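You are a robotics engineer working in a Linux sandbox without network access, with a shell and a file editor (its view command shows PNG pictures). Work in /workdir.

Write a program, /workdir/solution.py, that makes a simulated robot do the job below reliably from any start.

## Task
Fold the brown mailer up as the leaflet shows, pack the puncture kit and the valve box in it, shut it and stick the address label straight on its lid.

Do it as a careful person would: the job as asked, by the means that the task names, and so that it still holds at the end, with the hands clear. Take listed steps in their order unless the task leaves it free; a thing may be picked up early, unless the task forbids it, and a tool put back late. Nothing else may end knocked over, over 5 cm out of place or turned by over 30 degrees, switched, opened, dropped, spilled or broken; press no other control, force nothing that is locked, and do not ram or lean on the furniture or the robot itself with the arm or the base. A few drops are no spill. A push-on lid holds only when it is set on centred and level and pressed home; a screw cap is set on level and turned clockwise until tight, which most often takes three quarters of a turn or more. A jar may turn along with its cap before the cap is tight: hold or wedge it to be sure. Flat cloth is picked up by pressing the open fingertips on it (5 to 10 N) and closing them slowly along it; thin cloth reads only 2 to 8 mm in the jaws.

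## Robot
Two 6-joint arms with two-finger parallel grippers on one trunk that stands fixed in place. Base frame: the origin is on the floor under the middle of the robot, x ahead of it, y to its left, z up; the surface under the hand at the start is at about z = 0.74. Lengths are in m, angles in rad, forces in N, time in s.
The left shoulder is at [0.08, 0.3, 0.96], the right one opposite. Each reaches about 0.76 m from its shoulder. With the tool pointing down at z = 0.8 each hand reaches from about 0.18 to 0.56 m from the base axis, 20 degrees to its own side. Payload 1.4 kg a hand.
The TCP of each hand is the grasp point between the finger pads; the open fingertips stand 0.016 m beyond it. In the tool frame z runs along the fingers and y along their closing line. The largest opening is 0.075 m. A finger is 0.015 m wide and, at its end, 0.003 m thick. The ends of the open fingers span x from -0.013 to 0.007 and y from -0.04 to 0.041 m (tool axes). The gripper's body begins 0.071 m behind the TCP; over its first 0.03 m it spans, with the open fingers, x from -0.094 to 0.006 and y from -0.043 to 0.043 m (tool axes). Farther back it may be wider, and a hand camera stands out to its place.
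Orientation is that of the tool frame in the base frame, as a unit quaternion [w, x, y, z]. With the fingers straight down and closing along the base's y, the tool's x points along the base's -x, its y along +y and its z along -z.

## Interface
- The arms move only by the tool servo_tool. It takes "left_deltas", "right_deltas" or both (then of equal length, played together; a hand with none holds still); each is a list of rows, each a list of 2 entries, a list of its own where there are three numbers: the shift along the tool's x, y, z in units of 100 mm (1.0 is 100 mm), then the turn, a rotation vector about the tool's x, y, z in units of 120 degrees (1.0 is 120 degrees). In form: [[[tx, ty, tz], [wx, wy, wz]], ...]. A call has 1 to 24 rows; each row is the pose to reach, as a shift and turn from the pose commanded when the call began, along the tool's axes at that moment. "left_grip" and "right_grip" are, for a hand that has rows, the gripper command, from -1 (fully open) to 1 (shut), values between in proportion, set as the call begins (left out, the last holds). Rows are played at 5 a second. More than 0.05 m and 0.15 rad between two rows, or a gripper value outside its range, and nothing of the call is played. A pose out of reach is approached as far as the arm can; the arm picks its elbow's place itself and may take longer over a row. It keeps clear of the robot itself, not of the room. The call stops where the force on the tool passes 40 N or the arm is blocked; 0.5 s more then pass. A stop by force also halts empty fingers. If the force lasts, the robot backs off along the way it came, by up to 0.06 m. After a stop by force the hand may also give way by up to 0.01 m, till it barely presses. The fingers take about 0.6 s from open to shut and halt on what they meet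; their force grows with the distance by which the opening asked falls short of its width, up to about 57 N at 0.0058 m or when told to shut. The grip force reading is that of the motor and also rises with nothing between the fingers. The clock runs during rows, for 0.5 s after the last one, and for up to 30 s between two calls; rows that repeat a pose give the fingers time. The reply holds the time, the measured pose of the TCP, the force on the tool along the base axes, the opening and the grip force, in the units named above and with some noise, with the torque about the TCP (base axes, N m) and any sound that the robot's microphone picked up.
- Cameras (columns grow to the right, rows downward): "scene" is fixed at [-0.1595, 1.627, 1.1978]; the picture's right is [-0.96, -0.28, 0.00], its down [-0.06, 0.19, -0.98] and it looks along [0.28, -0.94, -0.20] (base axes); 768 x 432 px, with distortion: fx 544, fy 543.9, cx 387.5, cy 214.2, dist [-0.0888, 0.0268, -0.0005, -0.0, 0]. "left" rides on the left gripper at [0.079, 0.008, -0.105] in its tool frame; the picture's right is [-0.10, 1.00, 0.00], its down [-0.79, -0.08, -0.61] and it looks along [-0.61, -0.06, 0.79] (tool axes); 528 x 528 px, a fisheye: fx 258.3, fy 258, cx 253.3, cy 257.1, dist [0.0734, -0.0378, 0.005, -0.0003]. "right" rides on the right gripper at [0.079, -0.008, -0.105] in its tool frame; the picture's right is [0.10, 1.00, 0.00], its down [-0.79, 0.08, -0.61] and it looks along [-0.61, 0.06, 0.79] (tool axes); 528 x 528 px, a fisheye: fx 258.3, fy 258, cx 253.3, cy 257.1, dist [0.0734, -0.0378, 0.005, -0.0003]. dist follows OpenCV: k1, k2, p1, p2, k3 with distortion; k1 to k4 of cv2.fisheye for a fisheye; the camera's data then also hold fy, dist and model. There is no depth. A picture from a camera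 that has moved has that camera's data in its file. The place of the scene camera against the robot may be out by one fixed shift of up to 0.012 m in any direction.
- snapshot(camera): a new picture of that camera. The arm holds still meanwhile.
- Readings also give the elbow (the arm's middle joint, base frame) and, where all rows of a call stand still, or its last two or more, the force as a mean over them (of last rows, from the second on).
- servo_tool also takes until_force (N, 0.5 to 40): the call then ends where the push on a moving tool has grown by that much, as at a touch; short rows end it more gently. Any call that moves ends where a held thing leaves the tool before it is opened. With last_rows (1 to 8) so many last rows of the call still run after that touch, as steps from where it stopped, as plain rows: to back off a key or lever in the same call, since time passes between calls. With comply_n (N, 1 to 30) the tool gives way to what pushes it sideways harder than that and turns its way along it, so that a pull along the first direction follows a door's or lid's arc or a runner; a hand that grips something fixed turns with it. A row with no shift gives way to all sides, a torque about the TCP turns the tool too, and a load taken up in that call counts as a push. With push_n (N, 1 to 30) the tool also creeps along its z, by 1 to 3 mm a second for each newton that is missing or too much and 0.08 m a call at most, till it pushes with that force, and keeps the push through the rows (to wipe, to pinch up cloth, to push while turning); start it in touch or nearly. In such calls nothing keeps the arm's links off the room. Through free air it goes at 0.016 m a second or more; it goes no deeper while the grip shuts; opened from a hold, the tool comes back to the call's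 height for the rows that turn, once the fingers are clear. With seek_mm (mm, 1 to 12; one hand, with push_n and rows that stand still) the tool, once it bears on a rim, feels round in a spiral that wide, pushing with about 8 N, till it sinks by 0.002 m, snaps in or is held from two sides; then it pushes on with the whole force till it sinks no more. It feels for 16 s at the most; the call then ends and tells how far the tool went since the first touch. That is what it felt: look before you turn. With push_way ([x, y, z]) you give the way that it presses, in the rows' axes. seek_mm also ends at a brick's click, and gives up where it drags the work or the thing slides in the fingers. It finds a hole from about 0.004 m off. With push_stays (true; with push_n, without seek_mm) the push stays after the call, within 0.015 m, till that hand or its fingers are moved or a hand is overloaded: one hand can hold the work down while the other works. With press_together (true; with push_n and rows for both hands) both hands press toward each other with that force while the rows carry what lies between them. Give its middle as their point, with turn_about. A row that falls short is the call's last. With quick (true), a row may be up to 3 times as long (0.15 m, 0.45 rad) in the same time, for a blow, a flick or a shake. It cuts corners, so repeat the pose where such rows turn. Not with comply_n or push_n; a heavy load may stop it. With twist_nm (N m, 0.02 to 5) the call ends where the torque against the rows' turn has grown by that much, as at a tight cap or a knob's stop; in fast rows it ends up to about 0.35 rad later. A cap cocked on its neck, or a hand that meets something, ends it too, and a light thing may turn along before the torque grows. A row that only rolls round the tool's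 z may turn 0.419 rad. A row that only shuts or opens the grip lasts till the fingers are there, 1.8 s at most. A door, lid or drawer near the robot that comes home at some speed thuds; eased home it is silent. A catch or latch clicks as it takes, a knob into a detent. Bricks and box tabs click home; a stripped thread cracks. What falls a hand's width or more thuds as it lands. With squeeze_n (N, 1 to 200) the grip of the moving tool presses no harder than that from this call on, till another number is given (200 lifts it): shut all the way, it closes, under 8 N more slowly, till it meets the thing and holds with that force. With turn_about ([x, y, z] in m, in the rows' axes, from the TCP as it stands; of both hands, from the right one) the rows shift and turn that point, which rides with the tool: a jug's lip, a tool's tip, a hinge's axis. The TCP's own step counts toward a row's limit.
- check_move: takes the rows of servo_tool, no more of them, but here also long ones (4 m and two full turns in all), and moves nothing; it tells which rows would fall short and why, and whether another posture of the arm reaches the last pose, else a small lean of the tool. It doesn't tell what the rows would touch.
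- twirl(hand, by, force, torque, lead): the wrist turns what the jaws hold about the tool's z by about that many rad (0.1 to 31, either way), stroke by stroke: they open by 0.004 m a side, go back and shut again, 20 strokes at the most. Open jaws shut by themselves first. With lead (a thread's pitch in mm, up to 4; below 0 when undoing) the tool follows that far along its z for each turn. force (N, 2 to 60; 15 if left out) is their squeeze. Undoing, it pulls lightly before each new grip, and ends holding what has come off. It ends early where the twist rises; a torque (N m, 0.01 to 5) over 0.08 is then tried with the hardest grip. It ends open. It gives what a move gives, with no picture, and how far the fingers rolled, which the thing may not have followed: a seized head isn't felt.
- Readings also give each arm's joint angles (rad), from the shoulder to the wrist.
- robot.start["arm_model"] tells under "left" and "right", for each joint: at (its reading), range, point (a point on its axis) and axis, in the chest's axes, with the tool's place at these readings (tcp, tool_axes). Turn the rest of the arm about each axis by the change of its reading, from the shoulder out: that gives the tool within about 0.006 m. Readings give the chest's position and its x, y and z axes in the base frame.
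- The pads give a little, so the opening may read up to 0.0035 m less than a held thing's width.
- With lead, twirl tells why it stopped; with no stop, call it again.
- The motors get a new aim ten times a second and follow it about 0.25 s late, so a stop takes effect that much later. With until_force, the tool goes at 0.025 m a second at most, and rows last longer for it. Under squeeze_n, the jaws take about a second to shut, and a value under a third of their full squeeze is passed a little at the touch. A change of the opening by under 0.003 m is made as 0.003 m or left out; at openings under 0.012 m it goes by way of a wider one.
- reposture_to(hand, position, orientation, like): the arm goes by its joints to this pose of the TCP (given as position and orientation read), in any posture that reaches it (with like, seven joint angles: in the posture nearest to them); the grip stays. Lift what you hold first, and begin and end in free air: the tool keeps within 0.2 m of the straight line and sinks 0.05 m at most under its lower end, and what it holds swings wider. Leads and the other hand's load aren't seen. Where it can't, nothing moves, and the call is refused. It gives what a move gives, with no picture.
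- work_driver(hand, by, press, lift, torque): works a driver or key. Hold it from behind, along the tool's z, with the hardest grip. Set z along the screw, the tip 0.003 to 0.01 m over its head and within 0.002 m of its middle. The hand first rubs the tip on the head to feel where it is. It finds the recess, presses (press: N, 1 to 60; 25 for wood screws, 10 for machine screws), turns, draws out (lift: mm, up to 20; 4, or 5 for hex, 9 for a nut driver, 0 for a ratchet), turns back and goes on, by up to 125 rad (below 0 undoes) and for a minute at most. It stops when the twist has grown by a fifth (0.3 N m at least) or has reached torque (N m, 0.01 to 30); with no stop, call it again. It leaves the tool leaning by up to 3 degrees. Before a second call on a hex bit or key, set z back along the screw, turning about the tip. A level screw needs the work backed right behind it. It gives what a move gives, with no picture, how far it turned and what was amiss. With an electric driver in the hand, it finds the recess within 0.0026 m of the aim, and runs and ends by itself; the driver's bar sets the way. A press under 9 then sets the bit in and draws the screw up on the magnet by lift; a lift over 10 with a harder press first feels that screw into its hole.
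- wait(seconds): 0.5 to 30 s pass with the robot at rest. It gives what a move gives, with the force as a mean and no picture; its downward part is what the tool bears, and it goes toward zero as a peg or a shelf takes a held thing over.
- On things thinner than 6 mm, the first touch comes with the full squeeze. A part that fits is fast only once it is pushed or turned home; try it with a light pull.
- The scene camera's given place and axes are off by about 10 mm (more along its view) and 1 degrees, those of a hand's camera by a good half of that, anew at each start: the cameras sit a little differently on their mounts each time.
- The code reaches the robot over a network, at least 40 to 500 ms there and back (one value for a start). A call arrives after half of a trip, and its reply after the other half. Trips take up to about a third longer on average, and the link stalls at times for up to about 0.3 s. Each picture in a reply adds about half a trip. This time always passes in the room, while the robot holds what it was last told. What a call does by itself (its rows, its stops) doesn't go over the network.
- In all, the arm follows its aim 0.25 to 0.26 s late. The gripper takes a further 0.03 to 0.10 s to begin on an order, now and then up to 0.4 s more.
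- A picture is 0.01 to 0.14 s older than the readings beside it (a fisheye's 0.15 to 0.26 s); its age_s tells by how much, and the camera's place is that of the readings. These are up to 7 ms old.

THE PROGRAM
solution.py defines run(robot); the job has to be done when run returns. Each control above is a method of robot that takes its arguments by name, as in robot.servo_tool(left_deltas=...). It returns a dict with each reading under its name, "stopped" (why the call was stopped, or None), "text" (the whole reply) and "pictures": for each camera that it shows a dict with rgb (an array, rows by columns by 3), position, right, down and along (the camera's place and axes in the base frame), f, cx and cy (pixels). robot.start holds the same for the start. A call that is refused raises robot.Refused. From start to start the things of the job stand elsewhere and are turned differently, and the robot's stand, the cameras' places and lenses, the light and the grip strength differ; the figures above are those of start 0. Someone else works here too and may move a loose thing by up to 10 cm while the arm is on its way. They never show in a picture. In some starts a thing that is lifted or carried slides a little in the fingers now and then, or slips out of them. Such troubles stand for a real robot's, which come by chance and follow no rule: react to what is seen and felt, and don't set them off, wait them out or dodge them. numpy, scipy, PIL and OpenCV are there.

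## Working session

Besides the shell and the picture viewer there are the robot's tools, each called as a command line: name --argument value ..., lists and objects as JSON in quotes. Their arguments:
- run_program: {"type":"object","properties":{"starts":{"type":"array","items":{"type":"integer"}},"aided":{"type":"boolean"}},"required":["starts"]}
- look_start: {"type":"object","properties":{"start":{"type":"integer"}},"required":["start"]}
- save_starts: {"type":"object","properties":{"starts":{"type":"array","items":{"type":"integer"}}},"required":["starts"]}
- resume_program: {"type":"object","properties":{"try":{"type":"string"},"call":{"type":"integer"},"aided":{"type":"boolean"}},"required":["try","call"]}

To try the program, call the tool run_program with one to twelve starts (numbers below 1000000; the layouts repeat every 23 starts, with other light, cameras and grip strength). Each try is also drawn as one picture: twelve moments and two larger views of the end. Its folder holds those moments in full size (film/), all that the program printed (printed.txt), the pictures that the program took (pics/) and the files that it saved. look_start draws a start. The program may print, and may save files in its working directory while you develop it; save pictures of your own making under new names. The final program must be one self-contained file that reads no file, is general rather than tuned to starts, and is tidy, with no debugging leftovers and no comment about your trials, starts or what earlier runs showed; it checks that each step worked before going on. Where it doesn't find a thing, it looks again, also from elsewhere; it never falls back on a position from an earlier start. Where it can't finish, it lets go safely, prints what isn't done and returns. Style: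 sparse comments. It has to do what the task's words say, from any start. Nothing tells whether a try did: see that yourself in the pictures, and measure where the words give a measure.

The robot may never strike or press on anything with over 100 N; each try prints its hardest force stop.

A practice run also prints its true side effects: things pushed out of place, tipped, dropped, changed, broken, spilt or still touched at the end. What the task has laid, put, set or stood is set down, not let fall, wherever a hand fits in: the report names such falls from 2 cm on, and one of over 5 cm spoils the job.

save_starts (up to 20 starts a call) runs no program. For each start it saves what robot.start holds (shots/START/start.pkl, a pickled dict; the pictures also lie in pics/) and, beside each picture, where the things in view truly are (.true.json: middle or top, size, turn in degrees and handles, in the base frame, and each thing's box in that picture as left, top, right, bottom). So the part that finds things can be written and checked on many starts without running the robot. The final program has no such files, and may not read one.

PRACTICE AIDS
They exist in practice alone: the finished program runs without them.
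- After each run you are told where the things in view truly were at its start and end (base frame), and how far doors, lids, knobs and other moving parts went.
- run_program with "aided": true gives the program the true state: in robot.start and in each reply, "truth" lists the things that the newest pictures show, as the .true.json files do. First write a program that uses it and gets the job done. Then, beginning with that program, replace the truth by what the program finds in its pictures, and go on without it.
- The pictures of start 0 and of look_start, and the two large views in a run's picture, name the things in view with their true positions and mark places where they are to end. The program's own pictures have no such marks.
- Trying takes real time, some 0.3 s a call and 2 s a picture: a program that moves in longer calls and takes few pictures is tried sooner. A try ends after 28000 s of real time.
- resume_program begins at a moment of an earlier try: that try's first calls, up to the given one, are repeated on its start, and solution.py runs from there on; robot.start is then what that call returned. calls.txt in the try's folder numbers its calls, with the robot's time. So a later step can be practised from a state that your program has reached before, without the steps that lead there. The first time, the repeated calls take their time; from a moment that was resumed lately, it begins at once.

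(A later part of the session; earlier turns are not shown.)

```bash
cd /workdir/dev; wc -l *.py; cat build.sh; cat e15.py; cat x_common.py
```

```text
    22 e15.py
    22 fitarm.py
    53 fitcol.py
    45 geo.py
    23 lay.py
    22 meas.py
    36 off.py
    48 p0_dev.py
   350 p1_arm.py
   297 p2_eyes.py
   160 p3_room.py
   219 p4_plan.py
   511 p5_steps.py
   138 p6_job.py
    18 show.py
    66 vis0.py
    82 x_common.py
  2112 total
#!/bin/bash
# build.sh main.py [run mark]
cd /workdir/dev
cat p1_arm.py p0_dev.py p[2-9]_*.py x_common.py $1 > ../solution.py
if [ -n "$2" ]; then f=$(ls ../runs/$(printf %03d $2)_*/$3.pkl); echo "RESUME = '$(base64 -w0 $f)'" >> ../solution.py; echo $f; grep -h "MARK $3" $(dirname $f)/log.txt; fi
python3 -c "import ast;ast.parse(open('../solution.py').read())"
BASE = list(product((-45, -20, 0, 20, 45), (10, 35)))
FRONT = ["front", "front_ear_l", "front_ear_r"]
def tilt_(): return Tilt(J.state, "back", FRONT, [[(0, x, -108, 1.5), (30, x, -106, 1.5), (82, x, -100, 1.5)] for x in (-35, 35)], list(product((-50, -25, 0, 25, 50), (88, 98))), 20, 0.03, 4)
def front(): return Fold(J.state, "front", FRONT, [[(0, x, -108, 4), (60, x, -106, 4.5), (138, x, -103, 5)] for x in (-35, 35)], BASE, 24, 0.03, 4)
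def back(): return Fold(J.state, "back", ["back", "lid", "wing_l", "wing_r"], [[(30, s * 90, 168, 1.5), (60, s * 80, 160, 1.5), (95, s * 55, 135, 2), (125, s * 20, 105, 4), (146, s * 20, 105, 7)] for s in (-1, 1)], list(product((-115, 115), (-40, -15))), 14, dwell=25)
def ear(name): return Ear(J.state, name)
def prise(end): return Prise(J.state, "top" + end, 0 if end == "_r" else 180, 141.7, 56.9, (0,), 42)
def main():
    if not RESUME: calibrate(); mark("cal")
    todo = [("prised", lambda: Prise(J.state, "front", -90, 61.5, 55, (-60, -35, 35, 60), 28)), ("tilt", tilt_), ("front", front), ("back", back), ("carry", lambda: J.carry(vec(0.41, 0.08, rad(-88))))] + [(n, partial(ear, n)) for n in ("front_ear_l", "front_ear_r", "back_ear_l", "back_ear_r")]
    todo += [("stand", lambda: Pinch([J.state], "back_ear_r", [(110, 82), (118, 82)], wall="back"))]
    for end in ("_r", "_l"): todo += [("roll" + end, lambda end=end: Roll(J.state, end)), ("seat" + end, lambda end=end: Seat(J.state, end))]
    todo += [("reseat", lambda: Seat(J.state, "_l")), ("shift", lambda: Move(J.state, "kit", true_block("kit"), [Move.spot(J.state, 0.40, 0.27, 0)])), ("kit", lambda: pack(J.state, "kit", true_block("kit"), 1)), ("valves", lambda: pack(J.state, "valves", true_block("valves"), -1))]
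    todo += [(n, lambda n=n: Wing(J.state, n)) for n in ("wing_r", "wing_l")]
    todo += [("tuck", lambda: Crease(J.state)), ("shut", lambda: Shut(J.state, -1))]
    J.n = getattr(J, "n", 0); E.rocked = J.n == 2
    for name, make in todo[J.n:UPTO]:
        step = make()
        if step: J.perform(step)
        else: sync(J)
        J.n += 1; mark(name)
UPTO = 22


RESUME = None
def tilt(R): return "b", np.round(-R[:, 2], 2).tolist(), "cam", np.round(R[:, 0], 2).tolist()
def describe(step, plan):
    def d(w):
        if w is None: return ""
        if isinstance(w, Key): return f"{np.round(w.tip * 1e3)} {hpl(w.R)}"
        if isinstance(w, tuple) and len(w) == 4 and isinstance(w[0], tuple): return str(w[1:])
        if isinstance(w, np.ndarray): return str(hpl(w))
        if hasattr(w, "__dict__"): return str([v for k, v in vars(w).items() if np.isscalar(v)])
        return " ".join("%d/%d/%d" % hpl(R) for R in w[0].R) if isinstance(w[0], Key) else str(w)
    return d(plan.way) + " seat " + d(plan.seat)
def hpl(R):
    h, l, p = Rotation.from_matrix(R @ DOWN.T).as_euler("ZXY", degrees=True); return round(h), round(-p), round(l)
def overlay(J, view):
    im = np.clip(view.rgb[..., ::-1], 0, 255).astype(np.uint8); im = cv2.resize(im, None, fx=2, fy=2, interpolation=cv2.INTER_CUBIC)
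    k, pts, pix, nor, beh = J.eyes.shape.edges(view)
    for p, b in zip(pix, beh): cv2.circle(im, (int(round(p[0] * 2 + 0.5)), int(round(p[1] * 2 + 0.5))), 1, (0, 255, 0) if b < 0 else (255, 128, 0), -1)
    tip, R = view.arm.pose
    for s in (1, -1):
        for x in (-6, 6):
            p = view.project(tip + R @ vec(x * MM, s * view.gap / 2, 0)); cv2.circle(im, (int(round(p[0] * 2 + 0.5)), int(round(p[1] * 2 + 0.5))), 2, (0, 0, 255), -1)
    return im[::-1, ::-1]
def report(job, n, views=()):
    for v in views: cv2.imwrite("ov_%03d_%s.jpg" % (CALLS[0], v.arm.name[0]), overlay(job, v))
    x = job.eyes.x; t = true_pose() if "brown mailer" in TRUTH else x[:3]
    bad = {k: (round(job.eyes.angle(k)), round(TRUTH[k]["now"])) for k in NAMES[1:] if k in TRUTH and abs(job.eyes.angle(k) - TRUTH[k]["now"]) > 2.5}
    log("  fit", n, "off", (x[:2] - t[:2]) * 1e3, "%.1f" % ((deg(x[2] - t[2]) + 180) % 360 - 180), bad)
def sync(job):
    peek()
    job.eyes.expect(3, **{k: TRUTH[k]["now"] for k in NAMES[1:] if k in TRUTH and abs(job.eyes.angle(k) - TRUTH[k]["now"]) > 2})
    t = true_pose(); turn, shift = job.offset
    job.eyes.moved(2 * MM, 1, np.r_[(rz(turn) @ np.r_[t[:2], 0])[:2] + shift, t[2] + turn])
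    log("  SYNC", {k: round(job.eyes.angle(k)) for k in NAMES[1:] if abs(job.eyes.angle(k)) > 2})
def peek(camera="scene"):
    B.robot.snapshot(camera=camera)
def mark(name):
    J.body.robot = None
    import sys, types
    m = sys.modules.setdefault(Job.__module__, types.ModuleType(Job.__module__))
    for k, v in list(globals().items()):
        if isinstance(v, type) and not hasattr(m, k): setattr(m, k, v)
    pickle.dump((CALLS[0], J, dict(TRUTH), dict(LASTT)), open(name + ".pkl", "wb"))
    J.body.robot = SPY
    print("mark", name, CALLS[0]); log("MARK", name, CALLS[0])
def true_block(name):
    key, size = {"kit": ("puncture kit", (0.095, 0.05, 0.016)), "valves": ("valve box", (0.085, 0.045, 0.016))}[name]
    t = TRUTH[key]; turn, shift = J.offset
    J.room.blocks[name] = Block(*((rz(turn) @ vec(*t["centre"]))[:2] + shift), rad(t["yaw"]) + turn, size)
    return J.room.blocks[name]
def calibrate():
    E.moved(3 * MM, 1, true_pose())
    t = TRUTH["address label"]; TRUTH["label feeder"] = dict(centre=vec(*t["centre"]) + rz(rad(t["yaw"])) @ vec(0, 0.026, 0), yaw=t["yaw"])
    for name, key, size in (("feeder", "label feeder", (0.125, 0.125, 0.08)), ("kit", "puncture kit", (0.095, 0.05, 0.016)), ("valves", "valve box", (0.085, 0.045, 0.016))):
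        if key in TRUTH:
            t = TRUTH[key]; J.room.blocks[name] = Block(*t["centre"][:2], rad(t["yaw"]), size)
    views = [E.view(a, B.robot.start['pictures'][a.name]) for a in B.arms]
    E.fit(views, (30, 22, 16, 10, 6, 4, 3))
    for a, o in ((B.right, B.left), (B.left, B.right)):
        s = a.side
        J.park(o)
        for d, h, p, l in (((0.03, 0.04, 0.17), -20, 5, 0), ((0.05, 0.08, 0.1), -70, 15, 0), ((0, 0.05, 0.09), 20, 20, -20), ((0, 0.02, 0.05), -40, 20, 0)):
            t = vec(*E.x[:2], TABLE) + vec(d[0], s * d[1], d[2]); Rt = tool(s * h, p, s * l)
            while not a.reaches(t, Rt): t = t + 0.01 * unit(vec(0.25, s * 0.3, t[2]) - t)
            J.room.go(a, t, Rt, 0)
            J.look(a, (20, 14, 8, 5, 3, 3))
    t = true_pose(); turn = E.x[2] - t[2]; J.offset = turn, E.x[:2] - (rz(turn) @ np.r_[t[:2], 0])[:2]
def run(robot):
    global B, E, J, SPY
    SPY = Spy(robot)
    if RESUME:
        import base64, io
        class U(pickle.Unpickler):
            def find_class(s, m, n): return globals()[n] if n in globals() and not m.startswith("numpy") else super().find_class(m, n)
        CALLS[0], J, t, l = U(io.BytesIO(base64.b64decode(RESUME))).load()
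        TRUTH.update(t); LASTT.update(l); J.body.robot = SPY
    else:
        J = Job(SPY)
    B, E = J.body, J.eyes
    try: main()
    finally: pickle.dump(REC, open('rec.pkl', 'wb'))
```

```bash
cd /workdir/dev; cat p1_arm.py p0_dev.py
```

```text
"""Fold the mailer, pack it, shut it and label it."""
from collections import namedtuple
from functools import partial
from heapq import heappop, heappush
from itertools import product

import cv2
import numpy as np
from scipy.ndimage import map_coordinates
from scipy.sparse import coo_matrix
from scipy.sparse.csgraph import dijkstra
from scipy.spatial.transform import Rotation

MM = 1e-3
TABLE = 0.74
HANDS = ("left", "right")
UP = np.array([0.0, 0.0, 1.0])
DOWN = np.diag([-1.0, 1.0, -1.0])
SLACK = np.zeros((2, 3))


class Snag(Exception):
    """A move didn't go as planned."""


class GiveUp(Exception):
    """The job can't be finished."""


def vec(*a):
    return np.array(a, float)


def norm(v):
    return np.linalg.norm(v, axis=-1)


def unit(v):
    return v / np.maximum(norm(v), 1e-12)[..., None]


def about(k, angle):
    """Rotation matrices about axis k, for one angle or an array of them."""
    i, j = (k + 1) % 3, (k + 2) % 3
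    R = np.zeros(np.shape(angle) + (3, 3))
    R[..., k, k] = 1
    R[..., i, i] = R[..., j, j] = np.cos(angle)
    R[..., j, i] = np.sin(angle)
    R[..., i, j] = -R[..., j, i]
    return R


rx, ry, rz = (partial(about, k) for k in range(3))


def apply(R, v):
    return (R @ v[..., None])[..., 0]


def rot(w):
    return cv2.Rodrigues(np.asarray(w, float))[0]


def rotvec(R):
    return Rotation.from_matrix(R).as_rotvec()


rad, deg = np.radians, np.degrees


def wrench(force, at=(0, 0, 0)):
    """A force, and its torque about the point from which at is measured."""
    return np.array([force, np.cross(at, force)], float)


def tool(heading=0.0, pitch=0.0, lean=0.0):
    """Fingers down, the gripper's bulge toward heading; pitch swings the fingertips that way, lean to its left."""
    return rz(rad(heading)) @ rx(rad(lean)) @ ry(-rad(pitch)) @ DOWN


# ---------------------------------------------------------------- arms

UPPER, FORE, BEND, WRIST = 0.264, 0.25224, 0.24017, 0.0739
TIP = vec(0, 0, 0.016)
HAND = vec(0.044, 0, 0.1666) + TIP
LOW = vec(-2.58, -1.535, 0.035, -1.535, 0.035, -2.059)
HIGH = vec(3.02, 2.059, 3.054, 1.535, 3.106, 2.059)
STIFFNESS = vec(80, 80, 80, 14, 20, 10)
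# The give beyond the motors, which the readings don't show.
FLEX = vec(1.3, 1.3, 2, 13, 15, 10) * 1e-3
FRICTION = vec(4.2, 12, 10, 6.5, 5.5, 6) * 1e-3
# Per arm: joint offsets, sag, backlash, camera shift, camera turn.
CAL_MEAN = np.r_[np.zeros(6), FLEX, 3e-3, 1e-3, 1e-3, 3e-3, 2e-3, 7e-3, np.zeros(6)]
CAL_SD = np.r_[[0.03] * 6, 1e-5, 1e-3, 2e-3, 8e-3, 0.01, 6e-3, [2e-3] * 5, 3e-3, [3.5e-3] * 3, [7e-3] * 3]


def foot(side):
    return vec(0.06, 0.3 * side, 0.96)


def chain(side, q):
    """A point on each joint's axis, the axes, and the tool's orientation; side is 1 (left) or -1 (right)."""
    Z = rz(-side * q[..., 0])
    shoulder = foot(side) + 0.02 * Z[..., 0]
    elbow = shoulder + UPPER * (Z @ ry(q[..., 1]))[..., 2]
    knuckle = elbow + FORE * (Z @ ry(q[..., 1] + q[..., 2] - BEND))[..., 2]
    A = Z @ ry(q[..., 1] + q[..., 2] + q[..., 3])
    wrist = knuckle + WRIST * A[..., 2]
    R = A @ rx(-side * (q[..., 4] - np.pi / 2)) @ rz(-side * q[..., 5])
    points = np.stack([shoulder - 0.02 * Z[..., 0], shoulder, elbow, knuckle, wrist, wrist], -2)
    return points, np.stack([-side * Z[..., 2], Z[..., 1], Z[..., 1], Z[..., 1], -side * A[..., 0], -side * R[..., 2]], -2), R


def forward(side, q):
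    """Fingertip pose for joint angles q."""
    points, _, R = chain(side, q)
    return points[..., 5, :] + R @ HAND, R


def inverse(side, tip, R):
    """Joint angles for a fingertip pose; the elbow is left straight where it is out of reach."""
    w = tip - R @ HAND - foot(side)
    heading = np.arctan2(w[..., 1], w[..., 0])
    B = rz(-heading) @ R
    c = np.arctan2(B[..., 0, 2], B[..., 2, 2]) % (2 * np.pi)
    C = ry(-c) @ B
    r, z = norm(w[..., :2]) - 0.02 - WRIST * np.sin(c), w[..., 2] - WRIST * np.cos(c)
    e = np.arccos(np.clip((r * r + z * z - UPPER ** 2 - FORE ** 2) / (2 * UPPER * FORE), -1, 1))
    a = np.arctan2(r, z) - np.arctan2(FORE * np.sin(e), UPPER + FORE * np.cos(e))
    return np.stack([-side * heading, a, e + BEND, c - a - e - BEND,
                     np.pi / 2 - side * np.arctan2(-C[..., 1, 2], C[..., 2, 2]),
                     -side * np.arctan2(-C[..., 0, 1], C[..., 0, 0])], -1)


def leeway(q):
    """How far the joints are from their stops and the elbow from straight, in rad."""
    return np.minimum(np.minimum(q - LOW, HIGH - q).min(-1), (q[..., 2] - BEND) / 4 - 0.02)


def joint_axes(side, q):
    return chain(side, q)[:2]


def jacobian(side, q, point):
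    points, axes = joint_axes(side, q)
    return np.cross(axes, point - points).T


def joint_loads(side, q, push):
    points, axes, R = chain(side, q)
    lever = (points[..., 5, :] + R @ HAND)[..., None, :] - points
    return (axes * (np.cross(lever, push[..., :1, :]) + push[..., 1:, :])).sum(-1)


def gravity_torque(side, q):
    points, axes = joint_axes(side, q)
    tip, R = forward(side, q)
    centres = [(points[k] + points[k + 1]) / 2 for k in (1, 2, 3)] + [points[4], tip + R @ vec(-0.044, 0, -0.126)]
    torque = np.zeros(6)
    for k, (mass, centre) in enumerate(zip((1.47, 0.98, 0.47, 0.4, 0.8), centres)):
        torque[:k + 2] += 9.81 * mass * np.cross(axes, centre - points)[:k + 2, 2]
    return torque


class Arm:
    def __init__(self, name, start):
        self.name, self.side = name, 1 if name == "left" else -1
        self.cal = CAL_MEAN.copy()
        self.way = np.zeros(6)
        self.bias = np.zeros(6)
        self.lead = np.zeros(6)
        self.push, self.load = SLACK, np.zeros(6)
        self.grip, self.adrift = -1.0, False
        model, picture = start["arm_model"][name], start["pictures"][name]
        R = Rotation.from_matrix(np.array(model["tool_axes"]).T).as_matrix()
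        tip = np.array(model["tcp"]) + vec(0, 0, 0.96) + R @ TIP
        self.command = tip, R
        self.q = inverse(self.side, tip, R)
        self.aim = self.command
        view = View(picture)
        self.mount = R.T @ (view.p - tip), R.T @ view.R
        self.read(start)

    def read(self, reply):
        q = np.array(reply[self.name + "_joint angles"])[[0, 1, 3, 4, 5, 6]]
        tip, R = forward(self.side, q)
        tcp = tip - R @ TIP
        J = jacobian(self.side, q, tcp)
        q = q + J.T @ np.linalg.solve(J @ J.T + 0.02 * np.eye(3), np.array(reply[self.name + "_position"]) - tcp)
        step = q - self.q
        self.way = np.clip(self.way + np.where(np.abs(step) > 0.0015, step / 0.005, 0), -1, 1)
        self.q = q
        self.gap = reply[self.name + "_finger_gap"]
        self.force = np.array(reply[self.name + "_force"])

    def slack(self, q, way, cal=None):
        """True joint angles less those read."""
        cal = self.cal if cal is None else cal
        return cal[:6] - cal[6:12] * gravity_torque(self.side, q) - cal[12:18] * way

    @property
    def pose(self):
        return forward(self.side, self.q + self.slack(self.q, self.way) - FLEX * self.load)

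    @property
    def tip(self):
        return self.pose[0]

    def reaches(self, tip, R, margin=0.1):
        return leeway(inverse(self.side, tip, R)) > margin

    def joints_for(self, tip, R):
        q = inverse(self.side, tip, R)
        if leeway(q) < -0.019:
            raise Snag(f"the {self.name} hand can't reach {np.round(tip, 3)}")
        return q - self.slack(q, 0)

    def commands(self, poses, pushes):
        """Commanded poses that make the soft, sticky joints follow the given true poses."""
        wanted = [self.joints_for(*self.aim)] + [self.joints_for(*pose) for pose in poses]
        out = []
        for k, (pose, push) in enumerate(zip(poses, pushes), 1):
            self.lead = np.clip(self.lead + (wanted[k] - wanted[k - 1]) / 0.001, -1, 1)
            self.load = joint_loads(self.side, wanted[k], push)
            q = wanted[k] + self.lead * (0.9 * FRICTION + self.cal[12:18]) + self.bias + self.load * (1 / STIFFNESS + FLEX)
            out.append(np.clip(q, LOW + 0.004, HIGH - 0.004))
        self.aim, self.push = poses[-1], pushes[-1]
        return [forward(self.side, q) for q in out]

    def rows(self, commands):
        tip0, R0 = self.command
        tcp0 = tip0 - R0 @ TIP
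        return [[list(R0.T @ (tip - R @ TIP - tcp0) / 0.1), list(rotvec(R0.T @ R) / rad(120))] for tip, R in commands]

    def shortfall(self, way):
        """The further force along way that would bring the fingertip to its aim."""
        give = ((jacobian(self.side, self.q, self.aim[0]).T @ way) ** 2 / STIFFNESS).sum()
        return (self.aim[0] - self.tip) @ way / give

    def miss(self):
        """Joint angles still to go to the aim."""
        return self.joints_for(*self.aim) + self.cal[12:18] * self.way - self.q


def resample(tracks, speed, rest=1):
    """Equal-length tracks of (tip, R, push) waypoints, cut into rows that ease in and out."""
    spans = np.full(len(tracks[0]) - 1, 1e-3)
    for track in tracks:
        for k, (a, b) in enumerate(zip(track, track[1:])):
            spans[k] = max(spans[k], norm(b[0] - a[0]) / (speed / 5), norm(rotvec(a[1].T @ b[1])) / min(speed + 0.03, 0.11),
                           norm(b[2] - a[2]) @ vec(0.4, 5))
    marks = np.r_[0, np.cumsum(spans)]
    ramp = min(speed / 0.03, marks[-1] ** 0.5)
    count = int(np.ceil(marks[-1] + ramp))
    pace = np.minimum(1, np.minimum(np.arange(count) + 1, count - np.arange(count)) / (ramp + 1))
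    along = np.r_[np.cumsum(pace) / pace.sum() * marks[-1], [marks[-1]] * rest]
    out = []
    for track in tracks:
        rows = []
        for s in along:
            k = min(np.searchsorted(marks, s, side="right") - 1, len(spans) - 1)
            t, a, b = (s - marks[k]) / spans[k], track[k], track[k + 1]
            rows.append((a[0] + t * (b[0] - a[0]), a[1] @ rot(t * rotvec(a[1].T @ b[1])), a[2] + t * (b[2] - a[2])))
        out.append(rows)
    return out


class Body:
    """Both arms, moved in true fingertip poses."""

    def __init__(self, robot):
        self.robot = robot
        self.left, self.right = self.arms = [Arm(name, robot.start) for name in HANDS]
        self.reply, self.clicks = robot.start, 0

    def take(self, reply):
        for arm in self.arms:
            arm.read(reply)
        self.reply = reply
        self.clicks += reply["text"].count("click")

    def play(self, paths, speed=0.12, grips=None, rest=1, **options):
        """paths: arm -> waypoints (tip, R[, push]); a push is the wrench that the fingertip is to exert."""
        arms = list(paths)
        tracks = [[(*arm.aim, arm.push)] + [(w[0], w[1], w[2] if len(w) > 2 else SLACK) for w in paths[arm]]
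                  for arm in arms]
        commands = {arm: arm.commands([r[:2] for r in rows], [r[2] for r in rows])
                    for arm, rows in zip(arms, resample(tracks, speed, rest))}
        for arm, grip in (grips or {}).items():
            arm.grip = float(np.clip(grip, -1, 1))
        return self.send(commands, **options)

    def send(self, commands, **options):
        count = len(next(iter(commands.values())))
        for part in np.array_split(np.arange(count), -(-count // 24)):
            call = dict(options)
            for arm, poses in commands.items():
                call[arm.name + "_deltas"] = arm.rows([poses[k] for k in part])
                call[arm.name + "_grip"] = arm.grip
                arm.command = poses[part[-1]]
            self.take(self.robot.servo_tool(**call))
            trace(self, list(commands))  # DEV
            if self.reply["stopped"] or "out of reach" in self.reply["text"]:
                for arm in self.arms if self.reply["stopped"] else commands:
                    self.lost(arm)
                if "left the tool" in self.reply["text"]: log("   slip ignored"); return  # DEV
                raise Snag(self.reply["stopped"] or "out of reach")

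    def lost(self, arm):
        """After a call that was cut short, take the command to lie where the arm is."""
        arm.command = forward(arm.side, arm.q)
        arm.push, arm.load, arm.lead = SLACK, np.zeros(6), np.zeros(6)
        arm.aim, arm.adrift = arm.pose, arm.adrift or not self.reply["stopped"]

    def resync(self, arm):
        """In free air: make the robot's commanded pose the one that is reckoned with here."""
        tip, R = arm.command = forward(arm.side, arm.q)
        self.take(self.robot.reposture_to(hand=arm.name, position=list(tip - R @ TIP), like=self.reply[arm.name + "_joint angles"],
                                          orientation=list(np.roll(Rotation.from_matrix(R).as_quat(), 1))))
        arm.aim, arm.bias, arm.adrift = arm.pose, np.zeros(6), False

    def move(self, arm, tip, R=None, push=(0, 0, 0), grip=None, **options):
        R = arm.aim[1] if R is None else R
        return self.play({arm: [(tip, R, wrench(push))]}, grips=None if grip is None else {arm: grip}, **options)

    def shift(self, arm, by, **options):
        return self.move(arm, arm.aim[0] + by, **options)

    def settle(self, *arms, within=2.5 * MM, tries=2):
        """In free air: nudge each joint on through its friction till the fingertip is at its aim."""
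        for _ in range(tries):
            commands = {}
            for arm in arms:
                if norm(arm.tip - arm.aim[0]) < within:
                    continue
                miss = arm.miss()
                moving = np.abs(miss) > 0.0012
                onward = moving & (np.sign(miss) == np.sign(arm.lead))
                arm.bias = np.clip(arm.bias + np.where(onward, 0.8, 0.4 * moving) * miss, -0.012, 0.012)
                arm.lead = np.where(moving, np.sign(miss), arm.lead)
                commands[arm] = arm.commands([arm.aim], [arm.push]) * 2
            if not commands:
                break
            self.send(commands)

    def rebase(self, arm, cal):
        """A new calibration; the aim is renamed so that the arm stays put."""
        q = arm.joints_for(*arm.aim)
        arm.cal = cal
        arm.aim = forward(arm.side, q + arm.slack(q, 0))


# DEV-ONLY helpers
import pickle, time
np.set_printoptions(precision=1, suppress=True, linewidth=220)
LOG = open("log.txt", "w")
REC = []
TRUTH = {}
CALLS = [0]
def log(*a): print(*a, file=LOG, flush=True)
def trace(body, arms):
    r = body.reply
    sh = E.shape if "E" in globals() else None
    for arm in arms:
        p, R = arm.pose
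        RM = rz(E.x[2])
        log(CALLS[0], arm.name[0], RM.T @ (p - [E.x[0], E.x[1], TABLE]) * 1e3, "e", RM.T @ (p - arm.aim[0]) * 1e3, "F", np.round(RM.T @ arm.force), "g %.1f/%.0f" % (arm.gap * 1e3, r[arm.name + "_grasp_force"]), ("w" + str(deg(RM.T @ rotvec(R @ arm.aim[1].T)))) if norm(rotvec(R @ arm.aim[1].T)) > 0.025 else "", angles(r) if arm is arms[-1] else "")
        REC.append((CALLS[0], arm.name, inverse(arm.side, *arm.command), arm.q.copy(), arm.way.copy(), arm.lead.copy(), arm.push.copy(), arm.force.copy()))
    extra = [l for l in r["text"].split("\n") if not l.startswith(("time_s", "left_", "right_", "chest", "left joints", "stops so far", "right joints", "head pan"))]
    if extra or r["stopped"]: log("   !!", r["stopped"], extra)
TNAME = {"front wall": "front", "back wall": "back", "lid": "lid", "tuck flap": "tuck"}
for s_, e_ in (("right", "_r"), ("left", "_l")):
    for a_, b_ in (("front ear", "front_ear"), ("back ear", "back_ear"), ("outer wall", "outer"), ("wall top", "top"), ("inner wall", "inner"), ("lid wing", "wing")): TNAME[s_ + " " + a_] = b_ + e_
LASTT = {}
def angles(r):
    out = []
    for t in r.get("truth") or []:
        if t["name"][13:] in TNAME:
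            k, v = TNAME[t["name"][13:]], round(t["now"])
            if abs(LASTT.get(k, 0) - v) >= 1: out.append(f"{k}={v}"); LASTT[k] = v
        elif t["name"] in ("brown mailer", "puncture kit", "valve box", "address label"):
            v = (round(t["centre"][0] * 1e3), round(t["centre"][1] * 1e3), round(t["centre"][2] * 1e3), round(t["yaw"]), t["tilt"])
            if LASTT.get(t["name"]) != v: out.append(f"{t['name'].split()[-1]}={v}"); LASTT[t["name"]] = v
    return " ".join(out)
class Spy:
    def __init__(s, robot):
        s.robot = robot; s.start = robot.start; s.Refused = robot.Refused; s.note(robot.start)
    def note(s, r):
        for t in r.get("truth") or []: TRUTH[TNAME.get(t["name"][13:], t["name"]) if t["name"].startswith("brown") else t["name"]] = t
    def __getattr__(s, name):
        def call(**kw):
            r = getattr(s.robot, name)(**kw); CALLS[0] += 1; s.note(r)
            if name == "snapshot":
                log(CALLS[0], "snap", kw["camera"], angles(r))
            return r
        return call
def true_pose():
    t = TRUTH["brown mailer"]; return vec(t["centre"][0], t["centre"][1], rad(t["yaw"]))
```

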